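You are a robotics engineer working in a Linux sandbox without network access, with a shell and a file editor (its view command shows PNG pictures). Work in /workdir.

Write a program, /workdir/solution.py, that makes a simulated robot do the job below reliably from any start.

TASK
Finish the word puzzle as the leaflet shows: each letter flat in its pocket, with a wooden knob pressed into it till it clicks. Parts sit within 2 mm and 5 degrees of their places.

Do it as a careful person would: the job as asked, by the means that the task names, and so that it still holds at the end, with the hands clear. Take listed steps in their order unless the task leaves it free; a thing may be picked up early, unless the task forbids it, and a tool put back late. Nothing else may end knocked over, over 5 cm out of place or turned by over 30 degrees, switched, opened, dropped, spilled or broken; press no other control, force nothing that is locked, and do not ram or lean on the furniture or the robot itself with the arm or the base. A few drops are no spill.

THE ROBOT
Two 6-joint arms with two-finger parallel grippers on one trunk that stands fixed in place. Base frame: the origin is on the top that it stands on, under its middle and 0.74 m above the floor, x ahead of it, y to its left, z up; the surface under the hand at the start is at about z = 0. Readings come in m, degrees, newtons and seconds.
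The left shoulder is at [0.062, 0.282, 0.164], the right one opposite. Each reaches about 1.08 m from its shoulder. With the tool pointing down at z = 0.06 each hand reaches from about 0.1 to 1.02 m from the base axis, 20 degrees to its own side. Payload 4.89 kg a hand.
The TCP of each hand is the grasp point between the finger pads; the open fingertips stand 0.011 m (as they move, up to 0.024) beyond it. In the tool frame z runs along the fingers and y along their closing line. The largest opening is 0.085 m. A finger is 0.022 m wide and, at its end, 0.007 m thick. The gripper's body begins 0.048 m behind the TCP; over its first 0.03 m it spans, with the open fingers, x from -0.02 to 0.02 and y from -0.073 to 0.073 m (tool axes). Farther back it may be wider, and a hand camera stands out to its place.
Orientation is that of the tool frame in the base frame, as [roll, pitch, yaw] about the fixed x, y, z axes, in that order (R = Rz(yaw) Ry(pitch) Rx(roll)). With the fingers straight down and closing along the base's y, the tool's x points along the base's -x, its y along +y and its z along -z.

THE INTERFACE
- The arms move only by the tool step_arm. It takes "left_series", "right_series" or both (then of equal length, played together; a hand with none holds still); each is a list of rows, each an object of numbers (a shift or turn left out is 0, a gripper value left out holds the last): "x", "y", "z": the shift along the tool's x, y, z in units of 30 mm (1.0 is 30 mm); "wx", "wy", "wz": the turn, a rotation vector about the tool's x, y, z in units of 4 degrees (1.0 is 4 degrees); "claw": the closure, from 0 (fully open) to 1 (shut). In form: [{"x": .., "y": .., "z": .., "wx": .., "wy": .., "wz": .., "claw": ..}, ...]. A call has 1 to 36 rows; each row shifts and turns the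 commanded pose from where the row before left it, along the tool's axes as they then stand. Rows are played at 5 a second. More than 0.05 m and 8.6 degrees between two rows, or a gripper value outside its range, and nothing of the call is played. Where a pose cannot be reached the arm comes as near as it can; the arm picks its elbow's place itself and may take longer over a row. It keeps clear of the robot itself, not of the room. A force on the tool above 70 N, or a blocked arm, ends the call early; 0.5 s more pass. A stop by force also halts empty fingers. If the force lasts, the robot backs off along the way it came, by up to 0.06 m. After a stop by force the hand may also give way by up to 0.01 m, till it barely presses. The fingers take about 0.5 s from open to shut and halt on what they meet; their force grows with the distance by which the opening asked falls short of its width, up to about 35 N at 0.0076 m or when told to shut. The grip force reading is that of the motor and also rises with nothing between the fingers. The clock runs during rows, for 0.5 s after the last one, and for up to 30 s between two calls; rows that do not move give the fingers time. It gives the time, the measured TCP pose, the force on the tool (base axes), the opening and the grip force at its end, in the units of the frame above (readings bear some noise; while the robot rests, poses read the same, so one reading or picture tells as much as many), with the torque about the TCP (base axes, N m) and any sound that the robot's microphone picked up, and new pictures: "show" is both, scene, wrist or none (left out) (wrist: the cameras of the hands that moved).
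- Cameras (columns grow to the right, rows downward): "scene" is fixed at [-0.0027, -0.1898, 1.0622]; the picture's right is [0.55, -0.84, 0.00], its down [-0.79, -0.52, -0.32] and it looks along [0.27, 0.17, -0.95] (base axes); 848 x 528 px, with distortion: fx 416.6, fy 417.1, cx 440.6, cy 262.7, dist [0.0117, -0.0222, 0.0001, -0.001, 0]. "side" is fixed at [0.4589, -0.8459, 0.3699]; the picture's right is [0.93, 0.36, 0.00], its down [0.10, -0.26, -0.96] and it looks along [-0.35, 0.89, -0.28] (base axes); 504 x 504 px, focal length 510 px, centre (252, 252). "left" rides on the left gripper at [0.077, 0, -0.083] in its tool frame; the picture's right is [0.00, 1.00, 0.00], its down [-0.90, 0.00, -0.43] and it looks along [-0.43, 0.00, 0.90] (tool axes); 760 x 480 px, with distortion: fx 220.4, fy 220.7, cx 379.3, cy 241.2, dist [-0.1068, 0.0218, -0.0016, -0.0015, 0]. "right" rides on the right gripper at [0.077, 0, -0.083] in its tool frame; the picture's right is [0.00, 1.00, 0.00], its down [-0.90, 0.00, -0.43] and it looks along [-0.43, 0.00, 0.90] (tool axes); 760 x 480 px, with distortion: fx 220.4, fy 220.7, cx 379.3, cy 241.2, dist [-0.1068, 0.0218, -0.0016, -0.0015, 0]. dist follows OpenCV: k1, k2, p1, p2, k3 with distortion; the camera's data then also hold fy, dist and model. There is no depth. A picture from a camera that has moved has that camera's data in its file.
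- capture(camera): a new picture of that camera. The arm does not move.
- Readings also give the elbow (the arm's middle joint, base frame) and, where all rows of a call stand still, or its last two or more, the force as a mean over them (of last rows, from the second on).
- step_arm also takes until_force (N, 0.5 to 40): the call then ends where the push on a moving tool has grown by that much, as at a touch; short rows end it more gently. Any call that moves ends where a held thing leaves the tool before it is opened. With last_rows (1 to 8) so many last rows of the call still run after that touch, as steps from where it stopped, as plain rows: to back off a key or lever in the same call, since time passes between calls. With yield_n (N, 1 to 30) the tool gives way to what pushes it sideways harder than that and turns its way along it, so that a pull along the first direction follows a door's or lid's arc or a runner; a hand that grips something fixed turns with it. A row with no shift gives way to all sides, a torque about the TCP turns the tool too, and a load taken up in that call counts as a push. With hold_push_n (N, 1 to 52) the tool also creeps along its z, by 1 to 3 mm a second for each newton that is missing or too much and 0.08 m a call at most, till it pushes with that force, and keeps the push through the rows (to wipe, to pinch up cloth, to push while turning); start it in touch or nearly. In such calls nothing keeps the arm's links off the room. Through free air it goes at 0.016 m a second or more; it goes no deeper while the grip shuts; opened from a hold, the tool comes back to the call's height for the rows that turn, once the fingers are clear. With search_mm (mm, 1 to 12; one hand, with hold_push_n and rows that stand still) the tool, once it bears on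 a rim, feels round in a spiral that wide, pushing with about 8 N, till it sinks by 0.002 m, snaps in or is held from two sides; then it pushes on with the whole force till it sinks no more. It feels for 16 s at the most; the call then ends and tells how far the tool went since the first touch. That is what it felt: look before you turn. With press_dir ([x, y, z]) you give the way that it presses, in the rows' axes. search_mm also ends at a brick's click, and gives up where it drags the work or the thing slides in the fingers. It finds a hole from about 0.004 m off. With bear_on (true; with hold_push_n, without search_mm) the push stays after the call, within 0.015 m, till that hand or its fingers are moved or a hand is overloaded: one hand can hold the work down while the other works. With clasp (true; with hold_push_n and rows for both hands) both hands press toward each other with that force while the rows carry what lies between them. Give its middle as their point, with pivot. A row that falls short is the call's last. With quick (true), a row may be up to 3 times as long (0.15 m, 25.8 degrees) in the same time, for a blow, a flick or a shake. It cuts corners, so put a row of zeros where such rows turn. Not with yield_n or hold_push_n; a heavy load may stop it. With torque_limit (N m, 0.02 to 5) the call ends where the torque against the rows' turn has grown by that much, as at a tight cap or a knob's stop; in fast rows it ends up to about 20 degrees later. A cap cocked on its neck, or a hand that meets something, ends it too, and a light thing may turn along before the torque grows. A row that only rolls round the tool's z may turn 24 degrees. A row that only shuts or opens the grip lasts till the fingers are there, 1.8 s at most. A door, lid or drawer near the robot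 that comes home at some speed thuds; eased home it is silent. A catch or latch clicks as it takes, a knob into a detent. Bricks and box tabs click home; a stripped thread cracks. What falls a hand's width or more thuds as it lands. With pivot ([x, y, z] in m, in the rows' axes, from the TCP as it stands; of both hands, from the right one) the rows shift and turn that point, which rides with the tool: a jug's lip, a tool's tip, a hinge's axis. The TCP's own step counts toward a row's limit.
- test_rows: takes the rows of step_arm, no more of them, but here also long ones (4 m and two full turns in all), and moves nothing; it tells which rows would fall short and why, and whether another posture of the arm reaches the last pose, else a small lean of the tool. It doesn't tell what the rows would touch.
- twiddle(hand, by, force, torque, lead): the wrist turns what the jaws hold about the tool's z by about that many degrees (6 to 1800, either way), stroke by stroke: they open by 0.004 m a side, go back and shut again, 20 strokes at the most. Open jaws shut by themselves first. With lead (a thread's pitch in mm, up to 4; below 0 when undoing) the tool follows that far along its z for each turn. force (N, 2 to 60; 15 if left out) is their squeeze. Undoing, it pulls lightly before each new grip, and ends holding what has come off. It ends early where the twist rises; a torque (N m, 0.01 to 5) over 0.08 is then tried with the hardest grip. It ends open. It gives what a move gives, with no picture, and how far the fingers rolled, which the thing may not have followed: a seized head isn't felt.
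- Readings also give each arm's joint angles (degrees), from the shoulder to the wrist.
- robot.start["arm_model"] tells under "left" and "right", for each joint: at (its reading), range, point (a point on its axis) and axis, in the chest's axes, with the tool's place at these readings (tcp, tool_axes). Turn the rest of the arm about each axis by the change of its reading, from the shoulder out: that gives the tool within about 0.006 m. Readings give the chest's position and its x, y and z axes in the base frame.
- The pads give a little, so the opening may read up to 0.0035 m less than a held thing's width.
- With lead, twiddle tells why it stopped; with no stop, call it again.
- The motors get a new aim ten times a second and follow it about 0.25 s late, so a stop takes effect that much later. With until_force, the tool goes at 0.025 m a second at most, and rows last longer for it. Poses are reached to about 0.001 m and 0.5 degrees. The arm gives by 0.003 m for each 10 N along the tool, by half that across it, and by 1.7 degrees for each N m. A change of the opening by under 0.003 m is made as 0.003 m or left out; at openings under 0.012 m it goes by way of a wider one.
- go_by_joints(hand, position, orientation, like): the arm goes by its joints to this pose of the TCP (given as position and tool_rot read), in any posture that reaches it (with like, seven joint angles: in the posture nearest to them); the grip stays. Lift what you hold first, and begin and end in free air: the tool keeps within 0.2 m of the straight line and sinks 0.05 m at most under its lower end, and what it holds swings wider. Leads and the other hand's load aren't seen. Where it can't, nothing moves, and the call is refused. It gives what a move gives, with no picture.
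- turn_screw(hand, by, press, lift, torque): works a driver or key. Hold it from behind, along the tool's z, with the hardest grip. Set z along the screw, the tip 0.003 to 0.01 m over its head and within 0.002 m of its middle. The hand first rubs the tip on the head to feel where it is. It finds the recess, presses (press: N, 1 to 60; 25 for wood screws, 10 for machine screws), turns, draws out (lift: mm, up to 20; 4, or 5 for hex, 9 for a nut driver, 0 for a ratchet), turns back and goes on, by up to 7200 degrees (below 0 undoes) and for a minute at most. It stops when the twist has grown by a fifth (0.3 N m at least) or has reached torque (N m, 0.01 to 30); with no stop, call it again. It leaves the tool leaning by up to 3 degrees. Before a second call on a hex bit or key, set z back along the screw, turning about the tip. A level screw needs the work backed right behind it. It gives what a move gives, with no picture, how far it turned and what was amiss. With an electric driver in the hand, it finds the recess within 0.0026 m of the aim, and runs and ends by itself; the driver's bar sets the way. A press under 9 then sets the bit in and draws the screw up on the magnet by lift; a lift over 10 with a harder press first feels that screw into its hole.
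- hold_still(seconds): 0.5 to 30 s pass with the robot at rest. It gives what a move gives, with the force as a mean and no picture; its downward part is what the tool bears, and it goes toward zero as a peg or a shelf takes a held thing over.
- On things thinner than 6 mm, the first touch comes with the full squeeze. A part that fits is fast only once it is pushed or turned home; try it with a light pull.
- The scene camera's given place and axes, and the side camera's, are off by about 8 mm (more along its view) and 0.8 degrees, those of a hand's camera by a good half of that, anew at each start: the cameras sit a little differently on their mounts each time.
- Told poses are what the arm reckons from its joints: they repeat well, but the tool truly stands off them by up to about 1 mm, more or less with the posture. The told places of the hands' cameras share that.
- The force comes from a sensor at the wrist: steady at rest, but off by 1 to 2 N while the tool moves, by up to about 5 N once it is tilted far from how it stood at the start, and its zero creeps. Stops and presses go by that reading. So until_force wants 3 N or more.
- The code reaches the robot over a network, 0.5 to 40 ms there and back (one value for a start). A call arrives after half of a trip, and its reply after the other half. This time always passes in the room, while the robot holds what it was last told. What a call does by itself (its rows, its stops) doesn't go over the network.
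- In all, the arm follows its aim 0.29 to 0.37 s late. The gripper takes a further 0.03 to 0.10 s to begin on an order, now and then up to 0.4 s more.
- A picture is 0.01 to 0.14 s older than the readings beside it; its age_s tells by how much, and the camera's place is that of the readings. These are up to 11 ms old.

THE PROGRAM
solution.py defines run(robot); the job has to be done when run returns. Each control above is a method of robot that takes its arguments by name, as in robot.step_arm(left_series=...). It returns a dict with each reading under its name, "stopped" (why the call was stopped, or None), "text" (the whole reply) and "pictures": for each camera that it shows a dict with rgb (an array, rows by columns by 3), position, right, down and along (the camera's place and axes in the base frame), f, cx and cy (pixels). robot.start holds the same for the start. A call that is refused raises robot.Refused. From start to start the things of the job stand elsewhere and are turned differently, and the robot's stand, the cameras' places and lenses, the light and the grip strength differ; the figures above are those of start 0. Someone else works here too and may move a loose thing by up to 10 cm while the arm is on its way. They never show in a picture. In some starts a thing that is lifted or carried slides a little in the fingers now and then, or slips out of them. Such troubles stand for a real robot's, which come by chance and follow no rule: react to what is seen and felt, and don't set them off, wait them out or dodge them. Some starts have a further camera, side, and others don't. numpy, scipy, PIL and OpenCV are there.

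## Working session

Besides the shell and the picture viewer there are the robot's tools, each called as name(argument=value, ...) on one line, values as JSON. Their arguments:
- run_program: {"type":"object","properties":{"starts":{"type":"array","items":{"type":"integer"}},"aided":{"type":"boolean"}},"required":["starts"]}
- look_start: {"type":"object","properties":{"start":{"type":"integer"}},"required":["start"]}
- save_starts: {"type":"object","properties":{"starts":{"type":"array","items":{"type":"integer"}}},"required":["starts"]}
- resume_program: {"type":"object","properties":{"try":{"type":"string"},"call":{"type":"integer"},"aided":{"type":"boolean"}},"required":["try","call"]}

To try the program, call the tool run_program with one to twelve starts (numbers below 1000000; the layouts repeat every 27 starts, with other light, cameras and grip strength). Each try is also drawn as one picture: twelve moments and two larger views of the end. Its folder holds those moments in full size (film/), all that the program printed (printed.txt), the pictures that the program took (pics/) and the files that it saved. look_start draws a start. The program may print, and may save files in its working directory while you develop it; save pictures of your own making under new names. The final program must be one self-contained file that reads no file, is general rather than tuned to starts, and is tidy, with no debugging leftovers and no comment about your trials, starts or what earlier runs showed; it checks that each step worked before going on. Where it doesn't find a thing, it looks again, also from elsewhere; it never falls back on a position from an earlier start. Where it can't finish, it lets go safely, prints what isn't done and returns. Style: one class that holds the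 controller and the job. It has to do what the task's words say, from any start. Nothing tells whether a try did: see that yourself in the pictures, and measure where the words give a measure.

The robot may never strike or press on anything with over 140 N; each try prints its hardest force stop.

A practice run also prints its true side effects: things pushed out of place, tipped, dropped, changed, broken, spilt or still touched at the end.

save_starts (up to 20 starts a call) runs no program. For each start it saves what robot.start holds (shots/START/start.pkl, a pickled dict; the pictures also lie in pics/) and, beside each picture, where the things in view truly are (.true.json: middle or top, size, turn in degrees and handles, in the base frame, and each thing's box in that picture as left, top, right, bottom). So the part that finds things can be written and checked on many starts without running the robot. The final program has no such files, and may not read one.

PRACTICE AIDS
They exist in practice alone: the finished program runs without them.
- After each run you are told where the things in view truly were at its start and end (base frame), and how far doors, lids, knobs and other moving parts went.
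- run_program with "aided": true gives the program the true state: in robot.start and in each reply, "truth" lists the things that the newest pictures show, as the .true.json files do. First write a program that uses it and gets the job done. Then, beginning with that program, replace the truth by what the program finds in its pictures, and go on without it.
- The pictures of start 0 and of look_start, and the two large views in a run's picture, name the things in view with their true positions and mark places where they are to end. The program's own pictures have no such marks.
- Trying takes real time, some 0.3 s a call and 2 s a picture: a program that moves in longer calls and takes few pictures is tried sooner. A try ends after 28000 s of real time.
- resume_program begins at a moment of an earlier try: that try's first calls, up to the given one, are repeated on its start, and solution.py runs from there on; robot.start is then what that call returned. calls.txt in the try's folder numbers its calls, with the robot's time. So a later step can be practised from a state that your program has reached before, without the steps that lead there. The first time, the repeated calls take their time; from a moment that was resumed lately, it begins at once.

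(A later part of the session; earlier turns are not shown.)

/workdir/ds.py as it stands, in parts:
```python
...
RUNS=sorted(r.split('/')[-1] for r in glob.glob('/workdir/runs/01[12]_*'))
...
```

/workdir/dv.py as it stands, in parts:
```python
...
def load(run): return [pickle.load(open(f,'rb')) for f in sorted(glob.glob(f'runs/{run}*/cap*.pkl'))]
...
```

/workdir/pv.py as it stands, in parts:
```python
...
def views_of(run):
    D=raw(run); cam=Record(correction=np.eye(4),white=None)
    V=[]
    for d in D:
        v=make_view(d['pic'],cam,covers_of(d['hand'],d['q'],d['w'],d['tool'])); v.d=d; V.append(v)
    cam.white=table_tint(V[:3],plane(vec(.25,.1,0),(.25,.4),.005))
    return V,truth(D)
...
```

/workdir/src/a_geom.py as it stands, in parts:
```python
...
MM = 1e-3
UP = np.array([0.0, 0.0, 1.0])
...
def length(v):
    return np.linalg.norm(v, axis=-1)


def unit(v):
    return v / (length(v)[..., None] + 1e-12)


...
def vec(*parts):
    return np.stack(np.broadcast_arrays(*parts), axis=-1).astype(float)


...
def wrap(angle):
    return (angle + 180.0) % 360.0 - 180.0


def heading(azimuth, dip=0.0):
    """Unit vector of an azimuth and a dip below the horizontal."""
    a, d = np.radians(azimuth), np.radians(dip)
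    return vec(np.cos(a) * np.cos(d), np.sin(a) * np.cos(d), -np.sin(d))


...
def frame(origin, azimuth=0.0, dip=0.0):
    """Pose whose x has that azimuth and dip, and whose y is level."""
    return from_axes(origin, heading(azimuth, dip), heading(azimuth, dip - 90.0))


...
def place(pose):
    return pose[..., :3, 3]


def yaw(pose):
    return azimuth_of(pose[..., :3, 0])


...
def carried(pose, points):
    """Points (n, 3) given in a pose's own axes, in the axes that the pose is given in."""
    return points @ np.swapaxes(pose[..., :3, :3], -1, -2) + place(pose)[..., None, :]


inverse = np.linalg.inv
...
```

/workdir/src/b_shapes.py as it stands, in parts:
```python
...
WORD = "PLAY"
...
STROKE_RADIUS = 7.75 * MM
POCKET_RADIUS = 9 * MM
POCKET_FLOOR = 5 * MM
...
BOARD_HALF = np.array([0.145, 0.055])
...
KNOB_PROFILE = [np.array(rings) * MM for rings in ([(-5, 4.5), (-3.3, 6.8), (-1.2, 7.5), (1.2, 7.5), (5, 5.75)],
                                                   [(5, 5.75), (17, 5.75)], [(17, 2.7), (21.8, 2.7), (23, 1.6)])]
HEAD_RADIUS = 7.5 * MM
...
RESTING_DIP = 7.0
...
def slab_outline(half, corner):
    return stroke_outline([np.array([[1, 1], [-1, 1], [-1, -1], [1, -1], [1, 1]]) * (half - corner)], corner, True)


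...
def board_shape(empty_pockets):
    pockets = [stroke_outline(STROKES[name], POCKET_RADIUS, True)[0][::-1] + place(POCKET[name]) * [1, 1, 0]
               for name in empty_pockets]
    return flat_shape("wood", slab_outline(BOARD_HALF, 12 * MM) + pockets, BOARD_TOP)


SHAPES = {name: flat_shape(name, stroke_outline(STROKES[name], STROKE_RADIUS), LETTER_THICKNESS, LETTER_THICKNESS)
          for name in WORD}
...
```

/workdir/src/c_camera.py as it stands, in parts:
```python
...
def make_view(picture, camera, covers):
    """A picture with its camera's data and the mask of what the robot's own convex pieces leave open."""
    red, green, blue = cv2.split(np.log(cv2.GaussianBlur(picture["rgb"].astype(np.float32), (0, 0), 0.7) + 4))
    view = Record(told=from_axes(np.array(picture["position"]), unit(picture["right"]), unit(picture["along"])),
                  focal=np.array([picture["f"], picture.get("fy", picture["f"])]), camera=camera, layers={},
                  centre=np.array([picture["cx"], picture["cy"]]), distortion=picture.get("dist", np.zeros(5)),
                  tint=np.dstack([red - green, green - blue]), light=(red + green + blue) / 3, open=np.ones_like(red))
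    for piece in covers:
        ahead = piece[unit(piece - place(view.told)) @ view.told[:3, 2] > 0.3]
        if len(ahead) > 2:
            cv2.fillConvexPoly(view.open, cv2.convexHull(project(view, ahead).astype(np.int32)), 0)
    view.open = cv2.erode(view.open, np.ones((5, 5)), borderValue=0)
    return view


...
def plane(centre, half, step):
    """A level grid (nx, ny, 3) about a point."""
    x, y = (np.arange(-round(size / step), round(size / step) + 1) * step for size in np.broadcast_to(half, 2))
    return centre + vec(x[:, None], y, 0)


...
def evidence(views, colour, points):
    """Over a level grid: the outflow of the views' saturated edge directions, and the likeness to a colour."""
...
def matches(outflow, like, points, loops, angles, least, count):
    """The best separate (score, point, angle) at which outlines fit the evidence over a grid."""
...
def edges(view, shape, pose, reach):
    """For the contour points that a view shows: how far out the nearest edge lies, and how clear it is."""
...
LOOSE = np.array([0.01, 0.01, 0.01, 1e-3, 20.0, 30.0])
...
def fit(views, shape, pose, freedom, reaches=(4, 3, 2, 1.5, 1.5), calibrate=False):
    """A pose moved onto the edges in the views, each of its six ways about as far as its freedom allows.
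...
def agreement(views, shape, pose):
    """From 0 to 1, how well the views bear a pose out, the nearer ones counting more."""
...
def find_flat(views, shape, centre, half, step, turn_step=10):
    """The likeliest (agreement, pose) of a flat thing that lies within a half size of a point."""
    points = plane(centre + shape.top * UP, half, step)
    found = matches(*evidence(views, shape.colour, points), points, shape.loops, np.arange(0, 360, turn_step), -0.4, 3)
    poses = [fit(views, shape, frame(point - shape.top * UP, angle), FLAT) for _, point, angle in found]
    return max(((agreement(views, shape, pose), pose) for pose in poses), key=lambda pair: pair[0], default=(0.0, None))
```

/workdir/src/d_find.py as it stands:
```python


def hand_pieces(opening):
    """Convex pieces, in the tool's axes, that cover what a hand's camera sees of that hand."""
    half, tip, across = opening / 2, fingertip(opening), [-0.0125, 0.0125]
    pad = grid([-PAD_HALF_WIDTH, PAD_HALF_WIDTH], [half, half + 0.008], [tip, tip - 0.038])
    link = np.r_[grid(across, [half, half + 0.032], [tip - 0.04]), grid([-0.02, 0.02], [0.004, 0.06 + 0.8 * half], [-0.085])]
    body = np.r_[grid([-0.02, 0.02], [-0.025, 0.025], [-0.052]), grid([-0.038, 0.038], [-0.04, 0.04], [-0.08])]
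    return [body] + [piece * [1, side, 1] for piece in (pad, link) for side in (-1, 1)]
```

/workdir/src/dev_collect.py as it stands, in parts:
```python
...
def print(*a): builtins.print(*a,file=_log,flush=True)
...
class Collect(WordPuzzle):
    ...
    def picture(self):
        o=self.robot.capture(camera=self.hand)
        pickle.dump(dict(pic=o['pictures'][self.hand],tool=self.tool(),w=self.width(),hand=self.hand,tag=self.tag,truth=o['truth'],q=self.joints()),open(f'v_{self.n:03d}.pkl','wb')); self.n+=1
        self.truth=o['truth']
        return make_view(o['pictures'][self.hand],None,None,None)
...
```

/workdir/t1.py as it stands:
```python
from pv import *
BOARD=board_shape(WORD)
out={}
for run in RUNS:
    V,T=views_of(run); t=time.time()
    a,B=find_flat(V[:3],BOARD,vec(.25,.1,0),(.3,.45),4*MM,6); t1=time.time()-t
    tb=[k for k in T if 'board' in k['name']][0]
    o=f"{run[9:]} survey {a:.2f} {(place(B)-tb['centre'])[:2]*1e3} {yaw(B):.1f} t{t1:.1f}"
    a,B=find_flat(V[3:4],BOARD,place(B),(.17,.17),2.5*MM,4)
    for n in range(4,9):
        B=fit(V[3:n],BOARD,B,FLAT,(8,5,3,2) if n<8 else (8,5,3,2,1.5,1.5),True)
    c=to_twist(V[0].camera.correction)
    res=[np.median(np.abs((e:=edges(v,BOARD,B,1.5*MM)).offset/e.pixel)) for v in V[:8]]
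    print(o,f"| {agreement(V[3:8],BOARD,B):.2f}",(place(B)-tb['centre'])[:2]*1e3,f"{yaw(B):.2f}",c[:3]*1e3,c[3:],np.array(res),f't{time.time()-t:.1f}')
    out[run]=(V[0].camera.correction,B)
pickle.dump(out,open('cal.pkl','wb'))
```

View /workdir/v/a.png

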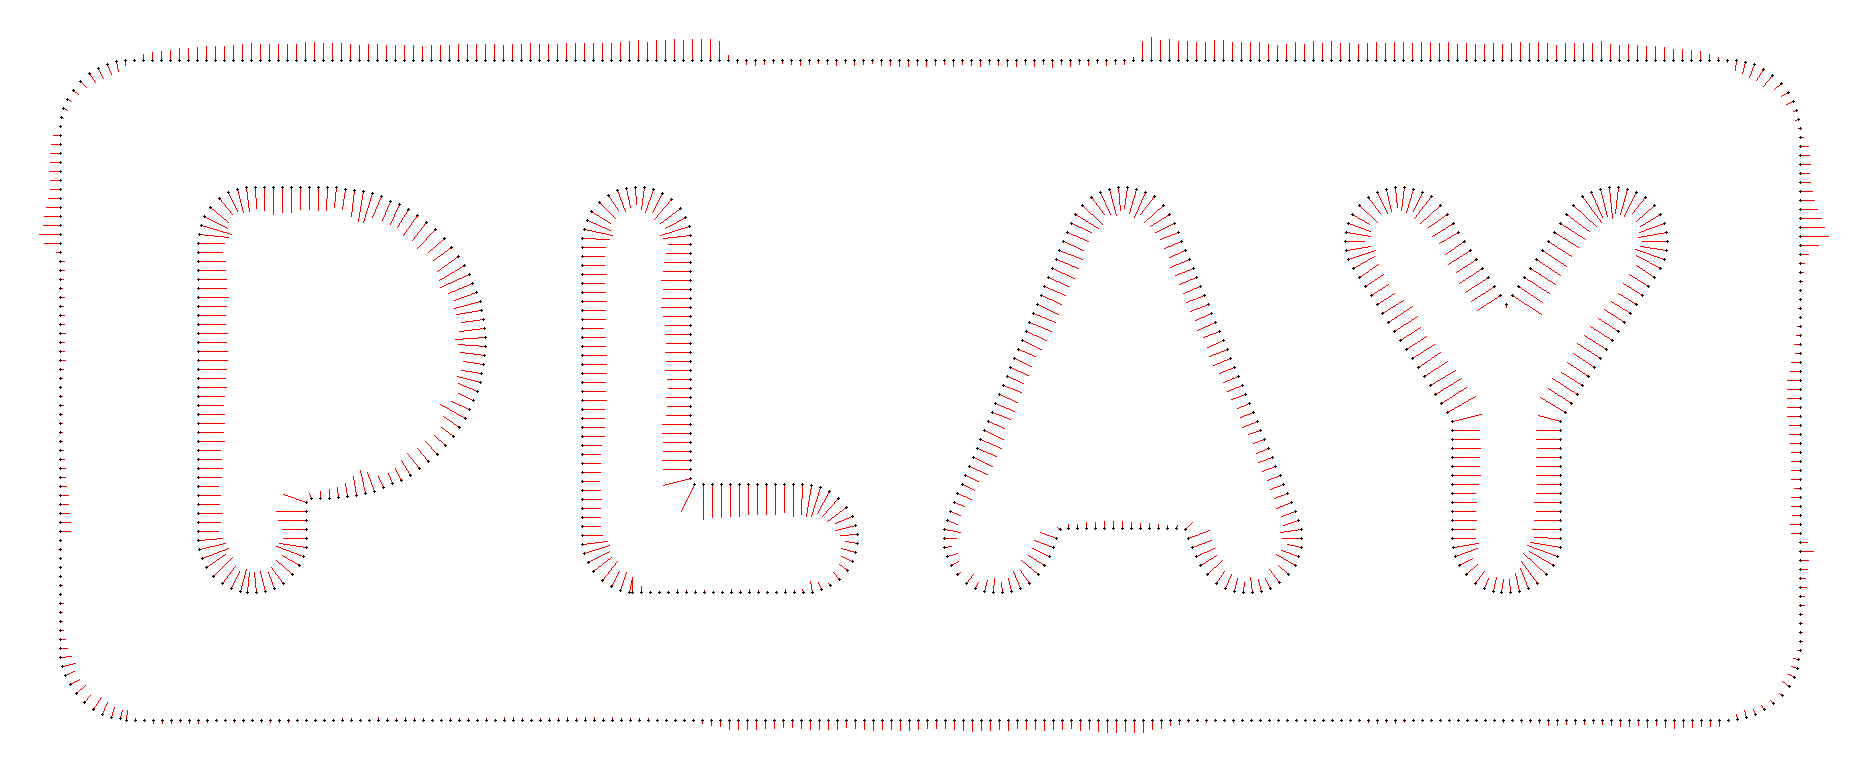

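```bash
cd /workdir && python - <<'E'
s=open('src/c_camera.py').read()
s=s.replace('cv2.split(np.log(cv2.GaussianBlur(picture["rgb"].astype(np.float32), (0, 0), 0.7) + 4))','cv2.split(cv2.GaussianBlur(np.log(picture["rgb"].astype(np.float32) + 4), (0, 0), 0.7))')
open('src/c_camera.py','w').write(s)
s=open('src/b_shapes.py').read()
s=s.replace("slab_outline(BOARD_HALF, 12 * MM)","slab_outline(BOARD_HALF, 12.5 * MM)").replace("POCKET_RADIUS = 9 * MM","POCKET_RADIUS = 8.75 * MM")
open('src/b_shapes.py','w').write(s)
E
python t1.py | cut -d'|' -f2 | cut -c1-150; python t2.py 2>/dev/null
cat >> src/d_find.py <<'E'


def knob_loop():
    """A lying knob's outline from above, about the middle of its head."""
    x, radius = np.concatenate(KNOB_PROFILE).T
    return np.r_[vec(x, radius, 0), vec(x, -radius, 0)[::-1]]


def knob_middle(pose):
    return place(pose) + 9 * MM * pose[..., :3, 0]


def find_knobs(views, centre, half, step, count):
    """(agreement, pose) of what looks like knobs within a half size of a point, lying or standing, best first."""
    guesses = []
    for level in np.array([7, 12.5, 18.5, 24]) * MM:
        points = plane(centre * [1, 1, 0] + level * UP, half, step)
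        outflow, like = evidence(views, "wood", points)
        for score, point, angle in matches(outflow, like, points, [knob_loop()], np.arange(0, 360, 15), 0.05, count):
            guesses.append((score, frame(point, angle, RESTING_DIP)))
        for score, point, _ in matches(outflow, like, points, [HEAD_RADIUS * heading(np.arange(0, 360, 15))], [0], 0.3, count):
            guesses += [(score - 0.1, frame(point - 2 * MM * UP, 0, -90)), (score - 0.1, frame(point + 10 * MM * UP, 0, 90))]
    guesses.sort(key=lambda guess: -guess[0])
    tried, found = [], []
    for _, pose in guesses:
        rivals = sum(length(knob_middle(pose) - knob_middle(other))) < 0 for other in tried) if False else 0
E
cat > t3.py <<'E'
from pv import *
C=pickle.load(open('cal.pkl','rb'))
R={n:[] for n in WORD}
for run in RUNS:
    V,T=views_of(run); V[0].camera.correction,B=C[run]; o=run[9:]; t=time.time()
    for n,col in zip(WORD,('red','yellow','green','blue')):
        a,P=find_flat(V[:8],SHAPES[n],vec(.23,.13,0),(.33,.52),3*MM)
        W=[v for v in V if v.d['tag'][0]==col+' letter']
        tr=[k for k in W[-1].d['truth'] if k['name']==col+' letter'][0]
        a2,P2=find_flat(W,SHAPES[n],np.array(tr['centre'])*[1,1,0]+[.01,.01,0],.07,2*MM)
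        c=carried(P2,np.array([[{'P':.0149,'L':.01385}.get(n,0),0,0]]))[0]
        o+=f" | {n} {a:.2f} d{length(place(P)-place(P2))*1e3:.1f} {a2:.2f} {((c-tr['centre'])[:2]*1e3).round(1)} {wrap(yaw(P2)-tr['yaw']):.1f}"
        for v in W:
            e=edges(v,SHAPES[n],P2,1.5*MM); R[n].append(np.c_[carried(inverse(P2),e.points)*1e3,e.normals@P2[:3,:3],e.offset*1e3,e.clear])
    a,P=find_flat(V[:8],SHAPES['block'],vec(.23,.13,0),(.33,.52),3*MM,6); tr=[k for k in T if 'block' in k['name']][0]
    print(o,f"| K {a:.2f} {((place(P)-tr['centre'])[:2]*1e3).round(1)} t{time.time()-t:.1f}")
im=np.full((560,1900,3),255,np.uint8)
for k,n in enumerate(WORD):
    r0=np.concatenate(R[n]); r0=r0[r0[:,7]>.5]
    for top in (0,1):
      r1=r0[(r0[:,2]>5)==top]; print(n,top,np.median(r1[:,6]).round(2),r1[:,6].std().round(2))
      u,inv=np.unique(r1[:,:2].round(2),axis=0,return_inverse=True)
      for i,p in enumerate(u):
        r=r1[inv==i]; q=p+unit(r[:,3:5].mean(0))*np.median(r[:,6])*8
        f=lambda p:(int((p[0]+30+k*70)*6.5),int((43-p[1])*6.5)+top*2)
        cv2.line(im,f(p),f(q),(0,0,255) if top else (255,0,0),1); cv2.circle(im,f(p),1,(0,0,0),-1)
cv2.imwrite('v/a.png',im)
E
python - <<'E'
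s=open('/workdir/src/d_find.py').read()
s=s[:s.index("    tried, found = [], []")]+'''    tried, found = [], []
    for _, pose in guesses:
        if sum(length(knob_middle(pose) - middle) < 0.012 for middle in tried) < 4 and len(tried) < 4 * count:
            tried.append(knob_middle(pose))
            flipped = frame(place(pose) + 0.016 * heading(yaw(pose)), yaw(pose) + 180, RESTING_DIP)
            for start in [pose] + [flipped] * bool(abs(pose[2, 0]) < 0.5):
                fitted = fit(views, SHAPES["knob"], start, LOOSE)
                found.append((agreement(views, SHAPES["knob"], fitted), fitted))
    knobs = []
    for score, pose in sorted(found, key=lambda pair: -pair[0]):
        if all(length((knob_middle(pose) - knob_middle(other))[:2]) > 0.011 for _, other in knobs):
            knobs.append((score, pose))
    return knobs
'''
open('/workdir/src/d_find.py','w').write(s)
E
cd /workdir; python t3.py
```

```text
 0.96 [ 1.26 -0.7 ] -89.96 [ 1.07 -2.8  -0.63] [-0.23 -0.19 -0.18] [0.36 0.31 0.41 0.24 0.26 0.28 0.25 0.19] t0.9
 0.97 [ 0.04 -0.28] -89.95 [-6.25  0.27 -6.89] [-0.42  0.26 -0.42] [0.61 0.44 0.43 0.22 0.23 0.29 0.28 0.23] t0.9
 0.96 [-0.61 -0.04] -90.07 [4.48 2.78 3.54] [-0.2   0.16 -0.2 ] [0.46 0.44 0.42 0.23 0.27 0.31 0.27 0.27] t0.9
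 0.97 [-1.18 -0.08] -90.02 [-0.98  4.8   5.15] [ 0.11 -0.06  0.23] [0.36 0.43 0.33 0.21 0.25 0.24 0.26 0.16] t1.0
 0.94 [1.18 0.26] -90.11 [8.86 1.89 3.85] [-0.28  0.18 -0.02] [0.63 0.63 0.55 0.39 0.33 0.43 0.41 0.37] t0.9
 0.96 [-0.05 -0.56] -90.07 [-0.22 -5.49  1.76] [0.8  0.11 0.17] [0.4  0.51 0.45 0.2  0.23 0.23 0.21 0.27] t0.9
 0.95 [-0.23  1.47] -89.93 [ 2.1  -0.88  4.1 ] [ 0.61 -0.11  0.03] [0.41 0.5  0.41 0.24 0.23 0.27 0.22 0.27] t0.9
 0.97 [ 0.9  -0.09] -90.00 [ 4.59 -0.32  1.91] [-0.22 -0.09  0.48] [0.37 0.35 0.3  0.2  0.21 0.22 0.25 0.15] t0.8
 0.96 [-0.62  0.26] -90.07 [-4.16 -1.06  5.36] [-0.25 -0.37 -0.17] [0.44 0.5  0.41 0.2  0.26 0.28 0.28 0.23] t0.9
 0.96 [ 0.72 -0.03] -90.02 [6.05 2.97 3.89] [ 0.13 -0.02  0.13] [0.41 0.38 0.46 0.21 0.23 0.24 0.24 0.16] t0.9
 0.96 [0.54 0.26] -89.89 [-2.23  0.9  -3.34] [ 0.27  0.25 -0.01] [0.45 0.41 0.3  0.28 0.29 0.31 0.3  0.24] t0.9
 0.97 [-0.76 -0.32] -90.09 [-5.26 -3.86  1.08] [-0.08  0.11  0.17] [0.44 0.45 0.37 0.23 0.27 0.31 0.3  0.3 ] t0.8
 0.96 [ 0.16 -1.04] -90.10 [ 1.19 -1.5   5.4 ] [0.09 0.19 0.01] [0.37 0.38 0.28 0.26 0.25 0.27 0.23 0.21] t0.9
 0.97 [ 1.   -0.58] -89.94 [2.27 0.77 3.92] [0.02 0.36 0.63] [0.25 0.26 0.31 0.21 0.24 0.26 0.24 0.18] t0.9
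 0.96 [-0.71 -0.26] -89.97 [-2.52  1.29 -2.69] [-0.07  0.47  0.15] [0.44 0.38 0.26 0.2  0.27 0.29 0.27 0.24] t0.9
 0.96 [0.74 0.1 ] -90.08 [2.39 1.82 2.93] [ 0.1  -0.02  0.35] [0.45 0.47 0.43 0.22 0.25 0.28 0.25 0.2 ] t0.9
long ['0.12px sd 0.31', 'nanpx sd nan'] by nx [] ny ['-0.02', '0.22']
short ['-0.09px sd 0.30', 'nanpx sd nan'] by nx ['-0.10', '-0.07'] ny []
corner ['-0.14px sd 0.21', 'nanpx sd nan'] by nx ['-0.14', '-0.13'] ny ['-0.15', '-0.15']
P ['0.31px sd 0.30', '0.25px sd 0.32'] by nx ['0.24', '0.31'] ny ['0.28', '0.05']
L ['0.41px sd 0.30', '0.13px sd 0.34'] by nx ['0.28', '0.22'] ny ['0.34', '-0.15']
A ['0.28px sd 0.28', '0.05px sd 0.30'] by nx ['0.12', '0.14'] ny ['0.29', '-0.07']
Y ['0.33px sd 0.29', '0.28px sd 0.28'] by nx ['0.28', '0.31'] ny ['0.30', '0.19']
0 | P 0.70 d1.5 0.93 [0.8 0. ] 0.1 | L 0.59 d1.5 0.91 [ 1.9 -1.1] -0.2 | A 0.72 d1.4 0.85 [ 1.2 -0.1] -0.2 | Y 0.80 d1.7 0.94 [ 1.  -0.5] 0.4 | K 0.92 [ 1.7 -0.8] t2.1
11 | P 0.75 d1.3 0.93 [-0.5 -0.9] 0.2 | L 0.36 d3.6 0.72 [ 1.  -1.3] 1.0 | A 0.62 d2.5 0.85 [ 0.4 -1. ] 0.1 | Y 0.80 d0.7 0.93 [-0.  -0.2] 0.2 | K 0.87 [-0.2 -0.3] t2.0
18 | P 0.74 d1.4 0.88 [-0.7  0.3] -0.5 | L 0.57 d0.7 0.83 [-0.   0.3] -0.6 | A 0.66 d1.0 0.83 [-0.4 -0.6] -0.3 | Y 0.49 d2.6 0.93 [-0.9  0.2] -0.3 | K 0.90 [-0.4 -0.3] t2.0
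8 | P 0.74 d84.1 0.67 [-0.6  0.4] 1.0 | L 0.70 d1.0 0.81 [-1.8  0.2] 0.9 | A 0.62 d0.2 0.81 [-2.  -0.1] -0.3 | Y 0.79 d1.4 0.94 [-1.6 -0.4] 0.3 | K 0.88 [-1.3 -0.2] t1.9
13 | P 0.41 d1.4 0.92 [1.4 0.1] 0.2 | L 0.38 d1.8 0.70 [1.2 0.1] -0.4 | A 0.58 d2.8 0.83 [0.7 0.6] -0.3 | Y 0.64 d2.1 0.90 [0.9 0.7] 0.4 | K 0.86 [ 1.4 -0. ] t1.9
14 | P 0.69 d1.3 0.89 [-0.1 -0.5] -0.3 | L 0.75 d1.2 0.85 [ 0.8 -0.9] 0.1 | A 0.71 d0.9 0.84 [ 0.  -0.8] 0.0 | Y 0.72 d1.4 0.92 [-0.4 -0.7] -0.4 | K 0.93 [-0.2 -0.9] t2.0
17 | P 0.55 d0.7 0.91 [-0.2  1.8] 0.1 | L 0.62 d2.7 0.73 [-0.6  1.5] 0.2 | A 0.64 d2.5 0.83 [-0.4  1.1] 0.7 | Y 0.64 d1.3 0.94 [-0.6  1.5] 0.6 | K 0.89 [0.1 1.5] t1.8
19 | P 0.68 d1.5 0.92 [1.3 0.3] -0.3 | L 0.65 d1.2 0.84 [1.  0.1] -0.3 | A 0.72 d0.6 0.83 [ 1.2 -0. ] 0.4 | Y 0.78 d1.5 0.93 [0.6 0.2] 0.2 | K 0.92 [ 1.1 -0.2] t2.0
21 | P 0.64 d2.5 0.92 [-0.8 -0.2] 0.3 | L 0.59 d1.3 0.84 [ 0.1 -0.2] -0.3 | A 0.80 d0.8 0.84 [-0.3  0.3] -0.1 | Y 0.86 d1.3 0.91 [-0.3  0.5] 0.0 | K 0.86 [-0.8 -0.1] t1.8
22 | P 0.58 d1.1 0.76 [ 0.5 -0.4] -0.1 | L 0.84 d0.8 0.81 [ 1.1 -0.8] 0.3 | A 0.76 d0.4 0.85 [ 0.7 -0.6] 0.1 | Y 0.76 d1.5 0.93 [0.4 0. ] -0.3 | K 0.92 [-0.1 -0.5] t1.8
23 | P 0.66 d1.0 0.91 [ 0.4 -0.2] 0.4 | L 0.30 d1.8 0.71 [-0.3 -0.2] 0.6 | A 0.73 d1.8 0.81 [ 0.4 -0.7] -0.2 | Y 0.80 d1.3 0.91 [ 0.9 -0.1] 0.2 | K 0.92 [0.9 0.5] t1.7
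26 | P 0.64 d2.5 0.90 [-0.5 -0.4] -0.5 | L 0.58 d0.7 0.94 [0.3 0.2] -0.1 | A 0.69 d0.6 0.83 [-0.7  0. ] -0.5 | Y 0.72 d2.0 0.83 [-0.7 -0. ] 0.4 | K 0.91 [-0.5 -0.8] t1.9
5 | P 0.68 d1.5 0.88 [ 0.5 -1. ] -0.1 | L 0.63 d1.4 0.84 [ 0.1 -1. ] 0.1 | A 0.67 d1.2 0.82 [ 0.2 -1. ] 0.1 | Y 0.82 d1.6 0.88 [-0.3 -1.7] -0.1 | K 0.91 [ 0.5 -1.2] t1.9
57 | P 0.77 d0.7 0.92 [ 0.6 -1.2] 0.4 | L 0.41 d2.2 0.82 [ 1.3 -0.4] 0.1 | A 0.74 d0.8 0.87 [ 1.6 -0.9] 0.1 | Y 0.76 d0.9 0.94 [ 1.  -0.8] 0.2 | K 0.91 [ 1.4 -1. ] t2.1
7 | P 0.73 d1.5 0.89 [-0.2 -0. ] 0.6 | L 0.75 d0.9 0.84 [-0.4 -0.4] 0.2 | A 0.68 d0.8 0.82 [-0.5 -0.1] 0.0 | Y 0.81 d1.7 0.94 [-1.3 -0.3] -0.4 | K 0.93 [-0.5 -0.3] t2.2
9 | P 0.63 d1.5 0.93 [ 0.7 -0.4] 0.5 | L 0.63 d1.0 0.85 [1.2 0.6] -0.2 | A 0.74 d0.8 0.84 [ 1.1 -0.5] -0.3 | Y 0.71 d0.7 0.92 [ 0.9 -0.3] -0.3 | K 0.93 [ 0.8 -0.2] t2.0
P 0 -0.38 0.53
P 1 -0.14 0.33
L 0 -0.82 0.55
L 1 -0.23 0.3
A 0 -0.2 0.53
A 1 -0.01 0.37
Y 0 -0.62 0.38
Y 1 -0.08 0.25
```

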